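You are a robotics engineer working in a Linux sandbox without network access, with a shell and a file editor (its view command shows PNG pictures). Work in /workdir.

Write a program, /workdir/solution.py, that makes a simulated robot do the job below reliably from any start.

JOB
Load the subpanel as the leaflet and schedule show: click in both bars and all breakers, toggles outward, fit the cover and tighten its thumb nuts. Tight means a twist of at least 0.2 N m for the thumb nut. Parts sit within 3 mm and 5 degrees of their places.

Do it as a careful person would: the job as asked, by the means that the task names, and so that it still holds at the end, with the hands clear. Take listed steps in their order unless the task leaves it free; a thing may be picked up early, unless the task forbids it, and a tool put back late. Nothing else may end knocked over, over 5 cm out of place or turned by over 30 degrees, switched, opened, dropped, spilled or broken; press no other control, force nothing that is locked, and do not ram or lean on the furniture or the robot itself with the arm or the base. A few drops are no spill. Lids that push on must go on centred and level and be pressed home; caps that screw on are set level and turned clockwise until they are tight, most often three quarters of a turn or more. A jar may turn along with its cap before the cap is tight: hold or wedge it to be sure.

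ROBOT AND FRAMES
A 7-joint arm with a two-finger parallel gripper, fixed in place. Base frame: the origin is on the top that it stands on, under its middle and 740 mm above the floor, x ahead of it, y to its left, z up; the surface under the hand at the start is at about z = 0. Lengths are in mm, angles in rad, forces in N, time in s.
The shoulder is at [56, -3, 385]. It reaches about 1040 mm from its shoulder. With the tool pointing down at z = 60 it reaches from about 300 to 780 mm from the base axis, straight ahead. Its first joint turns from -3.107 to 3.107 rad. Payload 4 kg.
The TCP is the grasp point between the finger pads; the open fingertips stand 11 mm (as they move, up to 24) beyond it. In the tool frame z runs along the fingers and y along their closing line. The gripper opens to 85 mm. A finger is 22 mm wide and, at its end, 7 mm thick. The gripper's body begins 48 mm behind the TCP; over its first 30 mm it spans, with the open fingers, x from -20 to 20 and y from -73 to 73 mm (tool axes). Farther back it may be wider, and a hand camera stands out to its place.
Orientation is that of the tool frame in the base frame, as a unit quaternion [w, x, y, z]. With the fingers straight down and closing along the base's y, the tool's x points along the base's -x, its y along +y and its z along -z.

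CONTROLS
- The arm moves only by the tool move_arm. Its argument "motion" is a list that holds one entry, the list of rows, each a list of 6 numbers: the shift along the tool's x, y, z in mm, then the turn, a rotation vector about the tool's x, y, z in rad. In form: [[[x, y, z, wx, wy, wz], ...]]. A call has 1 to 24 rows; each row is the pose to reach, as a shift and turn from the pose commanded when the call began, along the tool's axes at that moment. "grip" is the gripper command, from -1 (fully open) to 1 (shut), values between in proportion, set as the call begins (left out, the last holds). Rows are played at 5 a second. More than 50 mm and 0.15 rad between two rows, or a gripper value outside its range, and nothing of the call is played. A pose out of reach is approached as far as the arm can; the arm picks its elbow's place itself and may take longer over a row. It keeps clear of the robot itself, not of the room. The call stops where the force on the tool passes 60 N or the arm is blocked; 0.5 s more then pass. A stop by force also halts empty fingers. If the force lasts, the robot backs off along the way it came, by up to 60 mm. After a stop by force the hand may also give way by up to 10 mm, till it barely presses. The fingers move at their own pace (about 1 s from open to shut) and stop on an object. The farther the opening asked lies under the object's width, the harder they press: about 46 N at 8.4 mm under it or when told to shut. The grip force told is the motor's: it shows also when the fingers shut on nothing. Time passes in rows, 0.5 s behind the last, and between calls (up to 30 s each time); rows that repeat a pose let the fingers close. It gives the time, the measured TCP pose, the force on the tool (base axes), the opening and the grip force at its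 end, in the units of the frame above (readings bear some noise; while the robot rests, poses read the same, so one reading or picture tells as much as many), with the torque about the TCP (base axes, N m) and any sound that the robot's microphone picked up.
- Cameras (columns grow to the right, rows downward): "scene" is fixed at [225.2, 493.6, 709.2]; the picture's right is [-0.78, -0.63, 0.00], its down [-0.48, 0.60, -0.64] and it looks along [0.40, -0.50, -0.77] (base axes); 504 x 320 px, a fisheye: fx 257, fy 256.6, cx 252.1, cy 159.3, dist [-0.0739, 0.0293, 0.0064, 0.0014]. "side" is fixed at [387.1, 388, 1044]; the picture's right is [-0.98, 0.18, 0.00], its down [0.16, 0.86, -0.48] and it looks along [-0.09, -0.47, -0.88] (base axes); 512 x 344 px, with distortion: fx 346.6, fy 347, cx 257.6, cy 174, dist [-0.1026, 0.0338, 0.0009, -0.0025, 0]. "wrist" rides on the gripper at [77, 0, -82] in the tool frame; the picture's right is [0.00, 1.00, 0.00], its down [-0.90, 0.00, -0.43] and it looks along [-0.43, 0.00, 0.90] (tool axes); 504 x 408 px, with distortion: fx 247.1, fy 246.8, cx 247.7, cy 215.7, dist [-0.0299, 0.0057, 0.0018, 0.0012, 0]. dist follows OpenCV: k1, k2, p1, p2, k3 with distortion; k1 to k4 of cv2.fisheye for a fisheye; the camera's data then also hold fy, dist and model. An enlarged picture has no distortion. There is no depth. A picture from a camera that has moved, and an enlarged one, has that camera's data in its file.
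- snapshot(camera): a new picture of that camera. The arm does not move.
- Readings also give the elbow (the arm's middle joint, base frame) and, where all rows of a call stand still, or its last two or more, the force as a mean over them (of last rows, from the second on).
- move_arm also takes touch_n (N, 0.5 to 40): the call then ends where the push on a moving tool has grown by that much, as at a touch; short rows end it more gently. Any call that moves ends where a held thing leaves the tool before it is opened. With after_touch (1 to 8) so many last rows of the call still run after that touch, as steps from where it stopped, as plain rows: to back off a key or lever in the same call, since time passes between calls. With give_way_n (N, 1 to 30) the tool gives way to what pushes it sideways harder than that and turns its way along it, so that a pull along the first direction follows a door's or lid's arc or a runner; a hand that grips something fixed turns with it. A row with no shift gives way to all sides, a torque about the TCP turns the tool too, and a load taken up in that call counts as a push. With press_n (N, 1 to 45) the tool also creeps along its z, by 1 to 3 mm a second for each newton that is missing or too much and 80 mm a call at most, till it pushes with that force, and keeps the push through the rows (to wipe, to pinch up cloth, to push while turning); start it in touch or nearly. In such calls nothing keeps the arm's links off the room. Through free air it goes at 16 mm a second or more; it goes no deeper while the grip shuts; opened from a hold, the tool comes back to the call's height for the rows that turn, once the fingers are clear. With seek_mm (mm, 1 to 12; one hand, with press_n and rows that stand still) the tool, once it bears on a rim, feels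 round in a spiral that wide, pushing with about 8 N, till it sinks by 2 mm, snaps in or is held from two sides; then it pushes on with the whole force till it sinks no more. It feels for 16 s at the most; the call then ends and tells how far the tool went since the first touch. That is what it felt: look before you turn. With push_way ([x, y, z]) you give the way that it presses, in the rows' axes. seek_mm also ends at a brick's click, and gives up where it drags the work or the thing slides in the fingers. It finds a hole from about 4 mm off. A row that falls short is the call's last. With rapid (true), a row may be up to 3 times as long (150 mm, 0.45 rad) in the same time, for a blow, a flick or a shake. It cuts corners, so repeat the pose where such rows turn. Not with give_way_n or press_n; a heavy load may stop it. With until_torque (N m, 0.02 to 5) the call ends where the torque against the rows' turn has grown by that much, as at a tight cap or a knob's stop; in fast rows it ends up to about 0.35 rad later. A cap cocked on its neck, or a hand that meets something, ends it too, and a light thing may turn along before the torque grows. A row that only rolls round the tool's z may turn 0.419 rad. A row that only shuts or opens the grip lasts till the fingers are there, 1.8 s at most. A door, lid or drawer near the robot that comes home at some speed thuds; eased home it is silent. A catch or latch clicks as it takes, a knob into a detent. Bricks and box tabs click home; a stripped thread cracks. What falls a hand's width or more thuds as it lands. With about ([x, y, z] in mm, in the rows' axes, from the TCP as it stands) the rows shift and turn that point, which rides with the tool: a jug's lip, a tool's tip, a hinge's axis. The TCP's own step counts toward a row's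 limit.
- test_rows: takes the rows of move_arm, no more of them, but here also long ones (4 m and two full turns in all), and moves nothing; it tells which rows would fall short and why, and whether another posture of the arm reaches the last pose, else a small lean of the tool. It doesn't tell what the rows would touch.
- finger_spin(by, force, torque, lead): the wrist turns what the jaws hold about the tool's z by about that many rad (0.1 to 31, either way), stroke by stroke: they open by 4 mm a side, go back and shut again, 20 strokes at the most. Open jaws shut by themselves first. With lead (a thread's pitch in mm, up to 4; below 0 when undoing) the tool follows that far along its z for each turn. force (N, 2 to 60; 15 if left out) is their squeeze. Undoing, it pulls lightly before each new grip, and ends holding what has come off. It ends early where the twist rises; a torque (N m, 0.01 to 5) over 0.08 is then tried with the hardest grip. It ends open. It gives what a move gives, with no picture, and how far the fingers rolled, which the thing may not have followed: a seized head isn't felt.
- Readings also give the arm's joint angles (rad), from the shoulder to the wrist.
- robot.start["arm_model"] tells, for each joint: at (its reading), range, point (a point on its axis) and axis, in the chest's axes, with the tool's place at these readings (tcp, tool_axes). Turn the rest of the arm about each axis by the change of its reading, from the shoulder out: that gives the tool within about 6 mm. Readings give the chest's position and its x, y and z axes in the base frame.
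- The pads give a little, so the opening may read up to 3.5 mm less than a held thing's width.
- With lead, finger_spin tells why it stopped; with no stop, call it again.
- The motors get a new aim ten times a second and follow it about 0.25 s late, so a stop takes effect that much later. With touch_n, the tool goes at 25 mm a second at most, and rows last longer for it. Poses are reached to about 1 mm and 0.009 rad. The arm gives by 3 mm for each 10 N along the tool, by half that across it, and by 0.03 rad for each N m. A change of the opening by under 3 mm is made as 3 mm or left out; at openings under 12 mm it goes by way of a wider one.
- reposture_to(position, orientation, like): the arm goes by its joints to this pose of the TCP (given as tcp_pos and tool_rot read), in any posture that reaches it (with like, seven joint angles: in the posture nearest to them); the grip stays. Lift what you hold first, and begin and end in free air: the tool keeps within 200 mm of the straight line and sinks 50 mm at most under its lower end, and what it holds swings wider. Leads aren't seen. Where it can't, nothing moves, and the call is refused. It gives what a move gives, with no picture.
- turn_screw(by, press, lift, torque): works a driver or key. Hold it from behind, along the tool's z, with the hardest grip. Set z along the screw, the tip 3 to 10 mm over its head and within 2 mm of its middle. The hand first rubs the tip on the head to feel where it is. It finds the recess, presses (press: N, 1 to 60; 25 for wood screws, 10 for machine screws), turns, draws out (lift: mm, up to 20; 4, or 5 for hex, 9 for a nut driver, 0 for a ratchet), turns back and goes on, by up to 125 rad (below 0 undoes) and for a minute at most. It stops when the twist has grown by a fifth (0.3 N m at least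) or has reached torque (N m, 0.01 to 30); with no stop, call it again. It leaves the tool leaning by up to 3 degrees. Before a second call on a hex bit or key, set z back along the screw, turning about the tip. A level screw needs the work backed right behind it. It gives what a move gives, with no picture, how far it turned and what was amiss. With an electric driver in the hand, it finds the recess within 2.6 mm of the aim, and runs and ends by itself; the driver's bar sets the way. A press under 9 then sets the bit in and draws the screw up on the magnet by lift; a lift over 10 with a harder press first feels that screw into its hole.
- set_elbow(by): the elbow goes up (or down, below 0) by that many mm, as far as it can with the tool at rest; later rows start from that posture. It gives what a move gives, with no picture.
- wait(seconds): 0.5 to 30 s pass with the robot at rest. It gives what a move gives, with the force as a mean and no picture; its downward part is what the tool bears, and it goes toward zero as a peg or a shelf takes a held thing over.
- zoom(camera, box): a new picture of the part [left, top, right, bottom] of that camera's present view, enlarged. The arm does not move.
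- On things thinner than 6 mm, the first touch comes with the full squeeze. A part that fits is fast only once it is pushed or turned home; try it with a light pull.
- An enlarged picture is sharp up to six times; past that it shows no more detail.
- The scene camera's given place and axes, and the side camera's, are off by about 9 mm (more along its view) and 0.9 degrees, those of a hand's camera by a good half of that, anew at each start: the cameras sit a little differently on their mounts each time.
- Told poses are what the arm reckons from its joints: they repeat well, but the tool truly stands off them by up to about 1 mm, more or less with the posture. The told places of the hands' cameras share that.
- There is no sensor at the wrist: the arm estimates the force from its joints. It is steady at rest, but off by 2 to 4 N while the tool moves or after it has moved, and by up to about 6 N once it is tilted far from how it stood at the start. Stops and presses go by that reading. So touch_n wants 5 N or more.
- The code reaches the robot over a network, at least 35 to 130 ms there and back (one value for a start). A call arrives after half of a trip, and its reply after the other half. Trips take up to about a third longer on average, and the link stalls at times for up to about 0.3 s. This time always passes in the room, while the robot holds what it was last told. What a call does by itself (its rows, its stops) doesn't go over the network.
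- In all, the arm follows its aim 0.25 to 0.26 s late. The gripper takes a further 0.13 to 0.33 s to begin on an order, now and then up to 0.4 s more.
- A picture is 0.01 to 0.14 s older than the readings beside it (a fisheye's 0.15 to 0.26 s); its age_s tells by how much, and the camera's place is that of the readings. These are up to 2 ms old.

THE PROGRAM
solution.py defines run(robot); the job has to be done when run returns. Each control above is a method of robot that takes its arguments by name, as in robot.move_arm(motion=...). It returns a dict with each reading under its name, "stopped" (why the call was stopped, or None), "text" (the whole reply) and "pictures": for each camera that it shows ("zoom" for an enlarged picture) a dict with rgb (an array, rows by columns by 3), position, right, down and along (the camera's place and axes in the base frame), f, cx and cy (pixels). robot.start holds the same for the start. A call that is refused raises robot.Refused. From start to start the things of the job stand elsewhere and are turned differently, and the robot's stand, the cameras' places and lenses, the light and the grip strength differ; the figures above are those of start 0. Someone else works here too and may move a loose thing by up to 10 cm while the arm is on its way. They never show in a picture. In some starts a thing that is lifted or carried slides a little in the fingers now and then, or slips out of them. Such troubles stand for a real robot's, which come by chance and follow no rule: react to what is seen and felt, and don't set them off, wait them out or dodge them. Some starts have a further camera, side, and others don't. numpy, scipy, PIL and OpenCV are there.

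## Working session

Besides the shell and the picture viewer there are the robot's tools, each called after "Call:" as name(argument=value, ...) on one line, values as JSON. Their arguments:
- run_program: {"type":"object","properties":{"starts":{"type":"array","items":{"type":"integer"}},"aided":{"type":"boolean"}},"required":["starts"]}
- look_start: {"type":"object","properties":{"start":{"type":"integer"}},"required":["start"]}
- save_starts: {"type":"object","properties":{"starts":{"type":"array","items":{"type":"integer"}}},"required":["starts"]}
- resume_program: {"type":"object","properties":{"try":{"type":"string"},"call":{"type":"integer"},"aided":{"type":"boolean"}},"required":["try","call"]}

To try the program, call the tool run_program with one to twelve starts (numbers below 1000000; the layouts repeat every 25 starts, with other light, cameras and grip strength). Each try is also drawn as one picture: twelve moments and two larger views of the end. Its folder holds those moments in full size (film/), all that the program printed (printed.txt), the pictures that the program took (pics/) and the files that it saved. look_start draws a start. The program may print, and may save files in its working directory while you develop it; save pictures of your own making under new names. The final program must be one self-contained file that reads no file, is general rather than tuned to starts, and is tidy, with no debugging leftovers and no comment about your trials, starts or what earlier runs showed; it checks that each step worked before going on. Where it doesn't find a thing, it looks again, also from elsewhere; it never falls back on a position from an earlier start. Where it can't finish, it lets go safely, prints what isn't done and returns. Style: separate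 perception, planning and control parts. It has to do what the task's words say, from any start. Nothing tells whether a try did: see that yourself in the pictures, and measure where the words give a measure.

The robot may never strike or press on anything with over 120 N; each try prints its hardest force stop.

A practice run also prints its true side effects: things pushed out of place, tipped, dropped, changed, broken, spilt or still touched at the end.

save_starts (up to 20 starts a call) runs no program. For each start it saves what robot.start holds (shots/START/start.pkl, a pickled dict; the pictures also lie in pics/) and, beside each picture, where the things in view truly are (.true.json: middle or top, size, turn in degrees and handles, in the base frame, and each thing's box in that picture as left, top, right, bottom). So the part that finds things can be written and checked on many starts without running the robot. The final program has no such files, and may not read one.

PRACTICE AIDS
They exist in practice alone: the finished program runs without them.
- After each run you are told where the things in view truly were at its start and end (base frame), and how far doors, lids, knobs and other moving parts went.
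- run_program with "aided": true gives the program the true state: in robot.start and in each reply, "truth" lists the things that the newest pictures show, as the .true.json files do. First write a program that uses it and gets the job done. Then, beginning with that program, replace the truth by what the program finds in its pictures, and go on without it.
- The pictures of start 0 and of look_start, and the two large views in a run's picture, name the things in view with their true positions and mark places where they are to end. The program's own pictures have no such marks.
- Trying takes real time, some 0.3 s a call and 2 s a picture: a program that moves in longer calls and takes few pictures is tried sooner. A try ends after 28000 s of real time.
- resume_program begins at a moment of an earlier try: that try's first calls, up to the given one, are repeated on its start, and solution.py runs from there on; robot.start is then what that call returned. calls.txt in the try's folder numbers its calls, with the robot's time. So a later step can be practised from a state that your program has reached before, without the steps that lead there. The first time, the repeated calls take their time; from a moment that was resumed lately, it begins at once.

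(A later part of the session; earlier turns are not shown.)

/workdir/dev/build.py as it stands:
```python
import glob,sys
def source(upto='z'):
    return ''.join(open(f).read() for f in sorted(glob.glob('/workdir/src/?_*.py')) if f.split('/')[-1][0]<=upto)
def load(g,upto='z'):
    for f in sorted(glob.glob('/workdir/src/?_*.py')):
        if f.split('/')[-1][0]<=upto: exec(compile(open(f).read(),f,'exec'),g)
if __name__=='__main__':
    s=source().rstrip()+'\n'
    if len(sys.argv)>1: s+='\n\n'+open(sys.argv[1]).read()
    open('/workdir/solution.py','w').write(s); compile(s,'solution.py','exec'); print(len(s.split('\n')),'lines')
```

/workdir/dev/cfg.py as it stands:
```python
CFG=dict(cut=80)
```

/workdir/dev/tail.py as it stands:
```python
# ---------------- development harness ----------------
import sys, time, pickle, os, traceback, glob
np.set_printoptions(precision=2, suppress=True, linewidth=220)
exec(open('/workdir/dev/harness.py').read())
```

```bash
cd /workdir; cat src/a_geometry.py; cat src/f_control.py
```

```text
"""Loads the subpanel: both bars, twelve breakers, the cover and its two thumb nuts.

The file has five parts: geometry, the job's things, perception, planning and control.
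Lengths are in mm. A pose is a 4 x 4 matrix in the base frame unless said otherwise.
"""
import heapq
import itertools
from contextlib import suppress
from copy import copy
from dataclasses import dataclass, field, replace
from functools import lru_cache

import cv2
import numpy as np
from scipy.optimize import least_squares
from scipy.sparse.csgraph import dijkstra
from scipy.spatial.transform import Rotation

# ======================================================================================
# Geometry
# ======================================================================================

X, Y, Z = np.eye(3)
SAME = np.eye(4)


def unit(v):
    v = np.asarray(v, float)
    return v / (np.linalg.norm(v, axis=-1, keepdims=True) + 1e-12)


def shift(*offset):
    pose = np.eye(4)
    pose[:3, 3] = np.ravel(offset)
    return pose


def twist(rotvec):
    pose = np.eye(4)
    pose[:3, :3] = cv2.Rodrigues(np.asarray(rotvec, float))[0]
    return pose


def turn(axis, degrees):
    return twist(unit(axis) * np.radians(degrees))


def frame(origin, x_axis, z_axis):
    """The pose with this z axis whose x axis is as near to the given one as can be."""
    z = unit(z_axis)
    x = unit(x_axis - z * np.dot(x_axis, z))
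    pose = shift(origin)
    pose[:3, :3] = np.column_stack([x, np.cross(z, x), z])
    return pose


def about(point, motion):
    """The motion carried out about a point instead of the origin."""
    return shift(point) @ motion @ shift(-np.asarray(point))


def inverse(pose):
    return np.linalg.inv(pose)


def apply(pose, points):
    return np.asarray(points, float) @ pose[:3, :3].T + pose[:3, 3]


def rotvec(pose):
    return Rotation.from_matrix(pose[..., :3, :3]).as_rotvec()


def difference(a, b):
    """Distance (mm) and angle (degrees) between two poses."""
    return np.linalg.norm(a[:3, 3] - b[:3, 3]), np.degrees(np.linalg.norm(rotvec(inverse(a) @ b)))


def flattened(pose):
    """The nearest pose that stands upright on the table."""
    return frame(pose[:3, 3] * (X + Y), pose[:3, 0], Z)


def blend(a, b, share):
    pose = a @ twist(share * rotvec(inverse(a) @ b))
    pose[:3, 3] = a[:3, 3] + share * (b[:3, 3] - a[:3, 3])
    return pose


def heading(degrees):
    return np.array([np.cos(np.radians(degrees)), np.sin(np.radians(degrees)), 0.0])


def bearing(v):
    return np.degrees(np.arctan2(v[1], v[0]))


CUBE = np.array(list(itertools.product((-1.0, 1.0), repeat=3)))


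class Boxes:
    """A solid made of boxes, each with its middle, half sizes and axes."""

    def __init__(self, middle=(), half=(), axes=None):
        self.middle = np.reshape(middle, (-1, 3)).astype(float)
        self.half = np.reshape(half, (-1, 3)).astype(float)
        self.axes = np.tile(np.eye(3), (len(self), 1, 1)) if axes is None else axes

    def __len__(self):
        return len(self.middle)

    def __getitem__(self, which):
        return Boxes(self.middle[which], self.half[which], self.axes[which].reshape(-1, 3, 3))

    def __add__(self, other):
        return Boxes(np.vstack([self.middle, other.middle]), np.vstack([self.half, other.half]),
                     np.vstack([self.axes, other.axes]))

    def at(self, pose):
        return Boxes(apply(pose, self.middle), self.half, pose[:3, :3] @ self.axes)

    def grown(self, margin):
        return Boxes(self.middle, self.half + margin, self.axes)

    def corners(self):
        offsets = (CUBE * self.half[:, None]) @ self.axes.transpose(0, 2, 1)
        return (self.middle[:, None] + offsets).reshape(-1, 3)

    def faces(self, share):
        """Nine points on the middle part of each face, and the face's normal at each."""
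        spots = np.array([np.roll([side, a, b], axis) for axis in range(3) for side in (-1, 1)
                          for a in (-share, 0, share) for b in (-share, 0, share)])
        normals = np.trunc(spots) @ self.axes.transpose(0, 2, 1)
        points = self.middle[:, None] + (spots * self.half[:, None]) @ self.axes.transpose(0, 2, 1) + 0.2 * normals
        return points.reshape(-1, 3), normals.reshape(-1, 3)

    def local(self, points):
        """Points (p, 3) in each box's own frame: (boxes, 3, p)."""
        return self.axes.transpose(0, 2, 1) @ (points.T - self.middle[..., None])

    def distance(self, points):
        """Distance of each point from each box: (boxes, p)."""
        return np.linalg.norm(np.maximum(abs(self.local(points)) - self.half[..., None], 0), axis=1)

    def pierced(self, starts, ends):
        """How far along each line it last leaves the solid, as a share of the line; 0 if it misses."""
        start = self.local(starts)
        way = self.local(ends) - start + 1e-9
        centre, spread = -start / way, self.half[..., None] / abs(way)
        enter, leave = (centre - spread).max(1), (centre + spread).min(1)
        return np.where((enter < leave) & (enter < 1), leave, 0).max(0, initial=0)

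    def hide(self, points, eye):
        """Tells for each point whether the solid lies between it and the eye."""
        return self.pierced(points, eye[None]) > 0

    def top(self, points):
        """How high the solid reaches above each point."""
        return 2000 * self.pierced(points, points + 2000 * Z)

    def gaps(self, poses, other, enough=30.0):
        """Gap of this solid at each pose to another solid, up to `enough`; below 0 they overlap."""
        poses = np.reshape(poses, (-1, 4, 4))
        if len(poses) > 200:
            return np.concatenate([self.gaps(poses[k:k + 200], other, enough) for k in range(0, len(poses), 200)])
        result = np.full(len(poses), float(enough))
        middle = self.middle @ poses[:, :3, :3].transpose(0, 2, 1) + poses[:, None, :3, 3]
        reach = np.linalg.norm(self.half, axis=1) + enough
        low, high = (middle - reach[:, None]).min((0, 1)), (middle + reach[:, None]).max((0, 1))
        extent = (abs(other.axes) @ other.half[:, :, None])[..., 0]
        other = other[((other.middle + extent > low) & (other.middle - extent < high)).all(1)]
        if not len(other):
            return result
        near = other.distance(middle.reshape(-1, 3)).reshape(len(other), len(poses), -1) < reach
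        j, n, i = np.nonzero(near)
        back = other.axes[j].transpose(0, 2, 1)
        offset = (back @ (middle[n, i] - other.middle[j])[..., None])[..., 0]
        axes = back @ poses[n, :3, :3] @ self.axes[i]
        np.minimum.at(result, n, separation(offset, axes, self.half[i], other.half[j], enough))
        return result


def separation(offset, axes, half, fixed_half, enough):
    """Separating-axis gap of pairs of boxes; the first is given in the frame of the second."""
    size = abs(axes)
    gap = np.maximum(
        (abs(offset) - fixed_half - np.einsum('nij,nj->ni', size, half)).max(1),
        (abs(np.einsum('nij,ni->nj', axes, offset)) - half - np.einsum('nij,ni->nj', size, fixed_half)).max(1))
    close = gap < enough
    t, r, s, a, b = offset[close, :, None], axes[close], size[close], fixed_half[close, :, None], half[close, None]
    p, q = [1, 2, 0], [2, 0, 1]
    crossed = (abs(t[:, q] * r[:, p] - t[:, p] * r[:, q]) - a[:, p] * s[:, q] - a[:, q] * s[:, p]
               - b[:, :, p] * s[:, :, q] - b[:, :, q] * s[:, :, p])
    sine = np.sqrt(np.maximum(1 - r * r, 1e-9))
    gap[close] = np.maximum(gap[close], np.where(sine > 0.05, crossed / sine, -np.inf).max((1, 2)))
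    return gap


def box(x, y, z):
    """One box from its three spans; a single number stands for a span about zero."""
    spans = np.array([(-s, s) if np.isscalar(s) else s for s in (x, y, z)], float)
    return Boxes(spans.mean(1), abs(spans[:, 1] - spans[:, 0]) / 2)


def solid(*parts):
    return sum(parts, Boxes())


def mirrored(boxes, axis):
    """The solid together with its mirror image across the plane normal to an axis."""
    flip = np.diag(1 - 2 * axis)
    return boxes + Boxes(boxes.middle @ flip, boxes.half, flip @ boxes.axes @ flip)




# ======================================================================================
# Control: the arm, its fingers and its camera
# ======================================================================================

def spaced(tools, steps):
    """Rows along a path of poses, `steps` mm apart; a turn counts by how far it swings the wrist."""
    tools = np.asarray(tools)
    moves = np.linalg.norm(np.diff(tools[:, :3, 3], axis=0), axis=1)
    turns = np.linalg.norm(rotvec(inverse(tools[:-1]) @ tools[1:]), axis=1)
    progress = np.r_[0, np.cumsum(np.maximum(moves, 330 * turns) / steps + 1e-6)]
    marks = np.interp(np.linspace(0, progress[-1], int(progress[-1]) + 2)[1:], progress, np.arange(len(tools)))
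    return [blend(tools[int(mark)], tools[int(np.ceil(mark))], mark % 1) for mark in marks]


class Arm:
    """Moves the tool and keeps the latest readings. `aim` is the pose last commanded."""
    STIFFNESS = np.array([6.0, 6.0, 2.9])       # N for each mm that the arm gives, along the tool's axes

    def __init__(self, robot):
        self.robot, self.mount = robot, SAME
        self.held = None                    # the grip on the part in hand
        self.snaps, self.pops = 0, 0        # how often a part was heard to go home, and to come loose
        self.read(robot.start)
        self.aim = self.tool
        self.offsets = np.zeros((0, 7))     # equations for how the camera's told place stands off the readings
        self.asked = self.opening           # the opening last commanded
        self.idle = self.force              # the force as it read before the latest touch
        self.lens = self.view(robot.start['pictures']['wrist'])

    def call(self, control, **arguments):
        try:
            reply = getattr(self.robot, control)(**arguments)
        except self.robot.Refused as refusal:
            raise Setback(f'{control} was refused: {refusal}') from refusal
        heard = reply['text'].partition('heard')[2]
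        self.snaps += heard.count('snap') + heard.count('click')
        self.pops += heard.count('pop')
        return reply

    def read(self, reply):
        self.tool = shift(reply['tcp_pos'])
        self.tool[:3, :3] = Rotation.from_quat(np.roll(reply['tool_rot'], -1)).as_matrix()
        self.force, self.torque = np.array(reply['ft_force']), np.array(reply['torque'])
        self.opening, self.joints, self.elbow = reply['opening'], np.array(reply['joint angles']), reply['elbow']

    @property
    def free(self):
        """Whether nothing keeps the tool from its aim: it neither pushes nor is shut on something fixed."""
        return abs(self.force).max() < 8 and (self.held or self.asked > 0)

    def view(self, picture):
        """A picture as a view. The camera's told place is brought in line with the tool's readings, from
        which it stands off by one fixed shift along the base's axes and another along the tool's."""
        told = frame(picture['position'], np.array(picture['right']), picture['along'])
        axes = np.hstack([np.eye(3), self.tool[:3, :3]])
        self.offsets = np.vstack([self.offsets, np.c_[axes, (told - self.tool @ CAMERA_ON_TOOL)[:3, 3]]])
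        shifts = np.linalg.lstsq(self.offsets[:, :6], self.offsets[:, 6], rcond=None)[0]
        return View(picture, shift(-axes @ shifts) @ told, self.opening, self.mount)

    def look(self, points=None, margin=12.0):
        """A picture of the hand camera: the whole view, or enlarged round some points."""
        if points is None:
            return self.view(self.call('snapshot', camera='wrist')['pictures']['wrist'])
        self.lens.told = self.tool @ CAMERA_ON_TOOL
        self.lens.remount(self.mount)
        size, pixels = self.lens.size, self.lens.project(points)
        low, high = np.clip(pixels.min(0), 0, size), np.clip(pixels.max(0), 0, size)
        needed = high - low + 2 * margin / self.lens.grain(points.mean(0))
        half = size / 2 * np.clip((needed / size).max(), 0.17, 0.95)
        middle = np.clip((low + high) / 2, half, size - half)
        reply = self.call('zoom', camera='wrist', box=np.r_[middle - half, middle + half].tolist())
        return self.view(reply['pictures']['zoom'])

    def play(self, tools, **options):
        """Takes the tool through these poses, one row each. Tells why it stopped early, if it did."""
        while len(tools):
            tools = np.array([*spaced([self.aim, tools[0]], 48), *tools[1:]])
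            steps = inverse(self.aim) @ tools[:24]
            rows = np.hstack([steps[:, :3, 3], rotvec(steps)])
            rows = rows[np.cumsum(np.linalg.norm(rows[:, 3:], axis=1) > 2.65) <= 1]
            reply = self.call('move_arm', motion=[rows.tolist()], **options)
            self.read(reply)
            self.aim, tools = tools[len(rows) - 1], tools[len(rows):]
            stop = reply['stopped'] or ('out of reach' if 'out of reach' in reply['text'] else None)
            if stop:
                self.aim = self.tool
            elif self.free and 'grip' not in options:
                distance, angle = difference(self.aim, self.tool)
                self.aim = blend(self.aim, self.tool, 1 if distance > 2.5 or angle > 1.5 else 0.25)
            if self.held and reply['stopped'] and not options:
                self.read(self.call('wait', seconds=0.5))
            if self.held and self.opening < self.held.width - 6:
                self.held = None
                raise Setback('it slipped out of the fingers')
            if stop:
                return stop
        return None

    def follow(self, route):
        """Goes along a planned route, more slowly where there is little room, and keeps the elbow up."""
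        rows, last = [], self.aim
        for tools, gaps in route:
            rows += spaced([last, *tools[1:]], np.clip(1.2 * np.minimum(gaps[1:], gaps[:-1]), 12, 45))
            last = rows[-1]
            rows += [last] * int(gaps[-1] < 40)
        for piece in np.array_split(rows, len(rows) // 24 + 1):
            stop = self.play(piece)
            if stop:
                raise Setback(f'the arm was held up on its way: {stop}')
            if Posture(self.tool).elbow[0, 2] - self.elbow[2] > 10:
                self.read(self.call('set_elbow', by=300))

    def slide(self, goal, step=15.0, **options):
        """Goes straight to a pose."""
        return self.play(spaced([self.aim, goal], step), **options)

    def settle(self, goal, tolerance=0.45):
        """Goes straight to a pose nearby, and works off what the arm falls short."""
        self.slide(goal)
        force = self.force
        for _ in range(3):
            distance, angle = difference(goal, self.tool)
            if max(distance, 1.3 * angle) < tolerance or distance > 4 or np.linalg.norm(self.force - force) > 2.5:
                break
            self.slide(self.aim @ inverse(self.tool) @ goal)

    def touch(self, goal, force=8.0, step=3.0):
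        """Goes gently toward a pose; tells whether something stopped the tool well short of it."""
        self.idle = self.force
        return bool(self.slide(goal, step, touch_n=force)) and difference(goal, self.tool)[0] > 2

    def press(self, force, along=None, **options):
        """Pushes straight down with this force, and keeps it up along a shift if one is given."""
        rows = [self.aim] * 5 + ([] if along is None else spaced([self.aim, shift(along) @ self.aim], 5))
        self.play(rows, press_n=force, push_way=(-self.aim[2, :3]).tolist(), **options)
        self.aim = self.tool

    def ease(self):
        """Takes back what the arm has given under a push, so that it rests without strain."""
        before = np.inf
        while 6 < (strain := np.linalg.norm(self.force - self.idle)) < 0.8 * before:
            before = strain
            self.slide(self.aim @ shift((self.force - self.idle) @ self.tool[:3, :3] / self.STIFFNESS))
        self.aim = self.tool

    def set_fingers(self, opening):
        self.held = None
        if max(abs(opening - self.opening), abs(opening - self.asked)) > 2:
            self.play([self.aim], grip=float(1 - 2 * opening / FULL_OPENING))
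            self.asked = opening

    def back_off(self, distance=APPROACH):
        self.slide(self.aim @ shift(-distance * Z))
```

```bash
cd /workdir; sed -n 1,137p src/b_things.py; sed -n 163,334p src/b_things.py
```

```text
# ======================================================================================
# The robot's and the job's things
# ======================================================================================

FULL_OPENING = 85.0
CAMERA_ON_TOOL = frame([76.9, 0, -81.4], Y, np.array([-0.4303, 0, 0.9027]))


def fingertip(opening):
    """How far the fingertips stand beyond the TCP: they swing forward as they close."""
    return np.sqrt(57.5 ** 2 - (opening / 2 - 5.5) ** 2) - 33.2


def link(a, b, half_width, half_thickness):
    """A finger link between two (y, z) points of the tool frame."""
    a, b = np.array([0, *a]), np.array([0, *b])
    return box(half_width, half_thickness, np.linalg.norm(b - a) / 2).at(frame((a + b) / 2, X, b - a))


@lru_cache(maxsize=None)
def fingers(opening):
    pad, tip = opening / 2, fingertip(opening)
    swing = np.arccos((pad - 5.5) / 57.5) - 0.98
    knuckle = (30.6 + 31.8 * np.cos(swing), 31.8 * np.sin(swing) - 83.3)
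    return mirrored(solid(
        box(11, (pad, pad + 7.5), (tip - 15, tip)),
        box(11, (pad, pad + 13), (tip - 38, tip - 15)),
        box(14, (pad + 1, pad + 15), (tip - 52, tip - 37)),
        link((pad + 8, tip - 42), (pad + 30, tip - 51), 14, 7),
        link((13, -78), (pad + 8, tip - 44), 20, 6),
        link((pad + 26, tip - 51), knuckle, 14, 7),
        box(14, (25, knuckle[0] + 7), (-95, knuckle[1] + 5))), Y)


def pinched(width):
    """The room just inside the pads, where there must be nothing but the part that they hold."""
    return mirrored(box(11, (width / 2 - 3, width / 2), (fingertip(width) - 38, fingertip(width))), Y)


@lru_cache(maxsize=None)
def hand(opening):
    """Fingers, palm, camera and wrist in the tool frame."""
    return fingers(opening) + solid(box(30, 38, (-90, -64)), box(39, 39, (-150, -90)), box(42, 42, (-350, -150)),
                                    box((35, 102), 26, (-135, -70)), box((35, 85), 46, (-185, -145)))


class Shape:
    """A solid with points along the edges that a camera can see on it: those of its boxes, and
    rings (middle, radius, normal). `warm` is the part that is copper or yellow; the rest is grey."""

    def __init__(self, body, step, bevel=0.0, rings=(), drawn=None, warm=Boxes()):
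        self.body, self.warm = body, warm
        self.drawn = body if drawn is None else drawn
        corners = body.corners()
        self.low, self.high = corners.min(0), corners.max(0)
        self.middle, self.radius = (self.low + self.high) / 2, np.linalg.norm(self.high - self.low) / 2
        rows = [self.box_edges(step, bevel)] + [self.ring_edge(step, *ring) for ring in rings]
        self.sharp, self.points, pieces, self.discs = (np.vstack(column) for column in zip(*rows))
        self.tangents, self.lengths = unit(pieces), np.linalg.norm(pieces, axis=1)
        self.outline = ~self.discs.any(1)       # `discs` holds radius times normal for the small rings

    def box_edges(self, step, bevel):
        rows = []
        for middle, half, axes in zip(self.drawn.middle, self.drawn.half, self.drawn.axes):
            for along, s, t in itertools.product(range(3), (-1, 1), (-1, 1)):
                count = int(2 * (half[along] - 1) / step + 0.6)
                u, v = s * axes[:, along - 1], t * axes[:, along - 2]
                for k in range(count):
                    run = (half[along] - 1) * ((2 * k + 1) / count - 1)
                    rows.append([middle + run * axes[:, along] + half[along - 1] * u + half[along - 2] * v,
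                                 axes[:, along] * 2 * half[along] / count, u, v])
        point, piece, u, v = np.reshape(rows, (-1, 4, 3)).transpose(1, 0, 2)
        filled = sum((self.drawn.distance(point + 0.2 * (s * u + t * v)) == 0).any(0).astype(int)
                     for s, t in itertools.product((-1, 1), (-1, 1)))
        rounded = point - bevel * (u + v) * (filled == 1)[:, None]
        keep = filled % 2 == 1
        return point[keep], rounded[keep], piece[keep], 0 * point[keep]

    @staticmethod
    def ring_edge(step, middle, radius, normal=Z):
        pose = frame(middle, Y, normal)
        angles = np.linspace(0, 360, max(6, int(2 * np.pi * radius / step)), endpoint=False)
        points = apply(pose, [radius * heading(angle) for angle in angles])
        pieces = np.cross(normal, points - middle) * 2 * np.pi / len(angles)
        return points, points, pieces, np.tile(normal * radius * (radius < 5), (len(angles), 1))


# The panel's frame: x to the right, y to the back where the lugs are, origin under its middle.
PITCH, COLUMN, SLOT_FLOOR = 25.4, 41.5, 14.0
BAR_COLUMN, BAR_FLOOR, SCREW_PITCH = 113.0, 38.0, 10.16
STUD, STUD_TOP, COVER_SEAT = 107.0, 84.0, 66.0
THREAD = 6.1        # so many turns, of 1 mm each, take a thumb nut home


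def bar_holder(x, half_length):
    lips = mirrored(mirrored(box((7.7, 10.2), (20, half_length + 3.1), (BAR_FLOOR, 41.7)), X)
                    + box(7.7, (half_length + 0.7, half_length + 3.1), (BAR_FLOOR, 41.7)), Y)
    return (box(10.2, half_length + 3.1, (4, BAR_FLOOR)) + lips).at(shift(x, 0, 0))


def panel_shape():
    walls = mirrored(box((142.3, 144.8), 124.8, (4, 65.6)), X) + mirrored(box(142.3, (122.3, 124.8), (4, 65.6)), Y)
    slots = solid(box(84, 91, (4, SLOT_FLOOR)), mirrored(box((80.3, 84), 90, (SLOT_FLOOR, 21.4)), X),
                  *[box(80.3, (k * PITCH - 1, k * PITCH + 1), (SLOT_FLOOR, 18.8)) for k in np.arange(-3.5, 4)])
    bus = box(2.4, 89.5, (SLOT_FLOOR, 25.4))
    body = solid(box(144.8, 124.8, (0, 4)), walls, slots, bus, bar_holder(-BAR_COLUMN, 70),
                 bar_holder(BAR_COLUMN, 45), mirrored(box((27.3, 52.3), (98, 115), (4, 29)), X))
    studs = mirrored(box(5.5, (STUD - 5.5, STUD + 5.5), (4, COVER_SEAT))
                     + box(3, (STUD - 3, STUD + 3), (COVER_SEAT, STUD_TOP)), Y)
    return Shape(body + studs + mirrored(box((33, 47), (100, 114), (29, 35)), X), step=9, drawn=body, warm=bus)


def cover_shape():
    plate = solid(mirrored(box((64.1, 145), 125, (0, 2)), X), mirrored(box(64.1, (91, 125), (0, 2)), Y),
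                  box(19.1, 91, (0, 2)))
    holes = [(np.array([0, side * STUD, 2.0]), 3.9) for side in (-1, 1)]
    return Shape(plate + box(8, 66, (2, 18)), step=8, rings=holes, drawn=plate)


def breaker_shape(poles):
    """Origin under its middle; the toggle sits toward +x, which is to face outward."""
    half = poles * PITCH / 2 - 0.3
    feet = [box(38, (y - 11, y + 11), (0, 5.4)) for y in PITCH * (np.arange(poles) - (poles - 1) / 2)]
    body = solid(box(38, half, (5.4, 44)), box(21, half, (44, 58)), box((1.2, 13.9), half - 4.3, (58, 68)), *feet)
    return Shape(body, step=4, bevel=0.35)


def bar_shape(length, terminals, copper):
    """Origin under its middle, long along y, the screws on top and the wire holes in the sides."""
    body, rings = box(7, length / 2, (0, 17)), []
    for y in SCREW_PITCH * (np.arange(terminals) - (terminals - 1) / 2):
        rings += [(np.array([0, y, 18]), 2.9)] + [(np.array([x, y, 8.5]), 1.9, X) for x in (-7, 7)]
    return Shape(body + box(3, length / 2 - 6, (17, 18)), step=4, bevel=0.15, rings=rings, drawn=body,
                 warm=body if copper else Boxes())


def nut_shape():

def resting(shape, tip):
    """The pose in which the shape, tipped over like this, lies on the table above the origin."""
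    corners = apply(tip, shape.body.corners())
    middle = (corners.min(0) + corners.max(0)) / 2
    return shift(-middle[0], -middle[1], -corners[:, 2].min()) @ tip


@dataclass(eq=False)
class Grip:
    pose: np.ndarray        # of the tool, in the part's frame
    width: float
    drawback: float = 0.0
    firm: bool = True       # whether the part can be pressed home by it
    play: float = 0.0       # how much wider the part may come to lie askew between the pads

    def opening(self, in_panel=False):
        """How far the fingers stand open to come to the part and to leave it."""
        return int(min(self.width + max(6 if in_panel else 12, self.play + 7), FULL_OPENING))


def pinches(closing, width, toward_hand, tip, drawback=0.0, firm=True):
    """The two grips, one for each side of the camera, that put the fingertips' middle at `tip`."""
    return [Grip(frame(tip + fingertip(width) * toward_hand, side * np.cross(closing, toward_hand), -toward_hand),
                 width, drawback, firm) for side in (1, -1)]


def sine_cosine(degrees):
    return np.sin(np.radians(degrees)), np.cos(np.radians(degrees))


def breaker_grips(shape):
    """By the ends of the raised block, either within its width, to go in beside a neighbour, or
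    clear of the table when it lies on its side; or else by the body or a shoulder."""
    half, grips = shape.high[1], pinches(X, 42, Z, 45.7 * Z)
    for side, angle in itertools.product((-1, 1), (8, 15, 22, 30, 37)):
        sin, cos = sine_cosine(angle)
        across = min(0, half - 1.7 - 11 * cos - 12.3 * sin / cos)
        grips += pinches(X, 42, side * sin * Y + cos * Z, side * across * Y + (45.7 + 11 * sin) * Z, 0.5 * sin * cos)
    for side, angle in itertools.product((-1, 1), range(0, 136, 15)):
        sin, cos = sine_cosine(angle)
        across = max(3.5 - half + 11 * abs(cos), half - 25)
        if 15 <= angle <= 105:
            tip = side * across * Y + (45.7 + 11 * sin + 1.3 * max(0, -cos) * (half - across)) * Z
            grips += pinches(X, 42, side * sin * Y + cos * Z, tip, 0.5 * abs(cos))
        grips += pinches(X, 76, side * sin * Y + cos * Z, side * across * Y + 26 * Z, 0.8, False)
        grips += pinches(Y, 2 * half, side * sin * X + cos * Z, 12 * side * sin * X + (26 + 10 * cos) * Z, 0.8, False)
    for side, end, angle in itertools.product((-1, 1), (-1, 1), range(0, 76, 15)):
        sin, cos = sine_cosine(angle)
        tip = end * (23 + 11 * cos) * X + side * max(3.5 - half + 11 * sin, half - 25) * Y + 22 * Z
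        grips += pinches(Z, 44, end * sin * X + side * cos * Y, tip, 1.2, False)
    return grips


def bar_grips(shape):
    """By the sides from above, which fits into the holder, or from below, or by top and bottom."""
    grips, end = [], shape.high[1] - 12
    for angle, along in itertools.product(range(-60, 61, 15), (-end, -16, 0, 16, end)):
        sin, cos = sine_cosine(angle)
        rise, drawback = 11 * abs(sin), 0.6 * sin ** 2 + abs(along) / 40
        grips += pinches(X, 14, sin * Y + cos * Z, (along - 4 * sin) * Y + (4.5 + rise) * Z, drawback, abs(along) < 20)
        grips += pinches(X, 14, sin * Y - cos * Z, (along - 4 * sin) * Y + (12.5 - rise) * Z, drawback, False)
        for side in (-1, 1):
            tip = (along - 4 * sin) * Y + side * (rise - 4.5) * X + 9 * Z
            grips += pinches(Z, 18, sin * Y + side * cos * X, tip, drawback, False)
    return grips


def tilted_grips(width, height, tilts, yaws, lead=4):
    """Grips from above across x, the fingertips' lowest corner at this height. The more they are tilted,
    the farther past the middle they reach, by `lead`."""
    grips = []
    for tilt, yaw in itertools.product(tilts, yaws):
        (sin, cos), spin = sine_cosine(tilt), turn(Z, yaw)
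        tip = -np.clip(lead * sin, -7, 7) * Y + (height + 11 * abs(sin)) * Z
        grips += pinches(apply(spin, X), width, apply(spin, sin * Y + cos * Z), apply(spin, tip), 2 * sin ** 2)
    return grips


def nut_grips():
    """Across its flats, from either end. The most tilted ones turn it over, by way of standing it on its rim."""
    def family(height, tilts):
        return [grip for tilt in (0, *tilts, *np.negative(tilts))
                for grip in tilted_grips(25, height, [tilt], range(0, 180, 30), max(4, abs(tilt) / 11))]

    return family(4, (10, 20, 30, 38, 45, 60, 90)) + [
        replace(grip, pose=NUT_OVER @ grip.pose, firm=False) for grip in family(2.8, (20, 55, 65))]


@dataclass(eq=False)
class Model:
    """A shape of part, with the ways that it can be gripped, lie on the table, and be turned in its place."""
    shape: Shape
    grips: list
    hover: float                # how far over its place it is held to be measured
    yaws: tuple = (0,)
    lying: tuple = (SAME,)      # how it may be found
    fallen: tuple = ()          # how else it may lie after a fall
    parked: tuple = (SAME,)     # how it may be set down
    lookalikes: tuple = ()      # moves after which it looks much the same

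    def rests(self, tips):
        return [resting(self.shape, tip) for tip in tips]


ON_SIDE, ON_END, OVER = (turn(X, 90), turn(X, -90)), (turn(Y, 90), turn(Y, -90)), turn(X, 180)
NUT_OVER = about(NUT.middle, OVER)
ONE_POLE, TWO_POLE = (Model(shape, breaker_grips(shape), 76, (0,), (SAME, *ON_SIDE), ON_END, (SAME, *ON_SIDE),
                            (turn(Z, 180),)) for shape in (SINGLE, DOUBLE))
LONG, SHORT = (Model(shape, bar_grips(shape), 45, (0, 180), (SAME, ON_END[0]), (), (SAME, OVER, *ON_END, *ON_SIDE),
                     [shift(k * SCREW_PITCH * Y) for k in (-3, -2, -1, 1, 2, 3)]) for shape in (LONG_BAR, SHORT_BAR))
PLATE = Model(COVER, tilted_grips(16, 4.5, range(-40, 41, 10), [0]), 32, (0, 180))
KNOB = Model(NUT, nut_grips(), 42, range(0, 360, 30), (SAME,), (ON_SIDE[0],), (SAME, OVER, *ON_SIDE, *ON_END),
             (NUT_OVER,))
BREAKERS, BARS = (ONE_POLE, TWO_POLE), (LONG, SHORT)
MODELS = (PLATE, *BREAKERS, *BARS, KNOB)


@dataclass(eq=False)
class Kind:
    """A kind of part. Breakers differ in how light the body is against the table, and in the
    toggle's shade against the body."""
    name: str
    model: Model
    lightness: float = None
    toggle: tuple = None


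DRYER = Kind('dryer breaker', TWO_POLE, -0.55, (0.12, -0.05, 0.3))
RANGE = Kind('range breaker', TWO_POLE, 0.13, (-0.32, 0.97, -0.04))
FIFTEEN = Kind('15 A breaker', ONE_POLE, -0.55, (0.21, -0.49, -0.08))
TWENTY = Kind('20 A breaker', ONE_POLE, 0.13, (-0.45, 0.74, -0.29))
GROUND_FAULT = Kind('ground fault breaker', ONE_POLE, 0.5, (-1.3, 0.0, 0.0))
ARC_FAULT = Kind('arc fault breaker', ONE_POLE, 0.5, (-0.76, -0.14, -0.23))
NEUTRAL_BAR, GROUND_BAR = Kind('neutral bar', LONG), Kind('ground bar', SHORT)
PANEL_COVER, THUMB_NUT = Kind('cover', PLATE), Kind('thumb nut', KNOB)
KINDS = [DRYER, RANGE, FIFTEEN, TWENTY, GROUND_FAULT, ARC_FAULT, NEUTRAL_BAR, GROUND_BAR, PANEL_COVER, THUMB_NUT]


@dataclass(eq=False)
class Place:
    """Where a part belongs, in the panel's frame."""
    kind: Kind
    pose: np.ndarray
    where: str

    def seats(self, panel):
        """The poses that its part may have there."""
        return [panel @ self.pose @ turn(Z, yaw) for yaw in self.kind.model.yaws]


def column(name, side, kinds):
    """The places of one column of the schedule, from the lugs to the front, toggles outward."""
    places, edge = [], 3.5 * PITCH
    for number, kind in enumerate(kinds, 1):
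        width = PITCH * (2 if kind.model is TWO_POLE else 1)
        pose = shift(side * COLUMN, edge - width / 2, SLOT_FLOOR) @ turn(Z, 90 - 90 * side)
        places.append(Place(kind, pose, f'{name} column, place {number}'))
        edge -= width
    return places


# In the leaflet's order.
PLACES = [Place(NEUTRAL_BAR, shift(-BAR_COLUMN, 0, BAR_FLOOR), 'left holder'),
          Place(GROUND_BAR, shift(BAR_COLUMN, 0, BAR_FLOOR), 'right holder'),
          *column('left', -1, [DRYER, FIFTEEN, GROUND_FAULT, FIFTEEN, FIFTEEN, GROUND_FAULT]),
          *column('right', 1, [TWENTY, ARC_FAULT, TWENTY, RANGE, ARC_FAULT, TWENTY]),
          Place(PANEL_COVER, shift(0, 0, COVER_SEAT), 'on the studs'),
          Place(THUMB_NUT, shift(0, STUD, COVER_SEAT + 2), 'back stud'),
          Place(THUMB_NUT, shift(0, -STUD, COVER_SEAT + 2), 'front stud')]
```

```bash
cd /workdir; echo "CFG=dict(cut=70)" > dev/cfg.py; python dev/build.py dev/tail.py; rm -rf src_080; cp -r src src_080
```

```text
2530 lines
```

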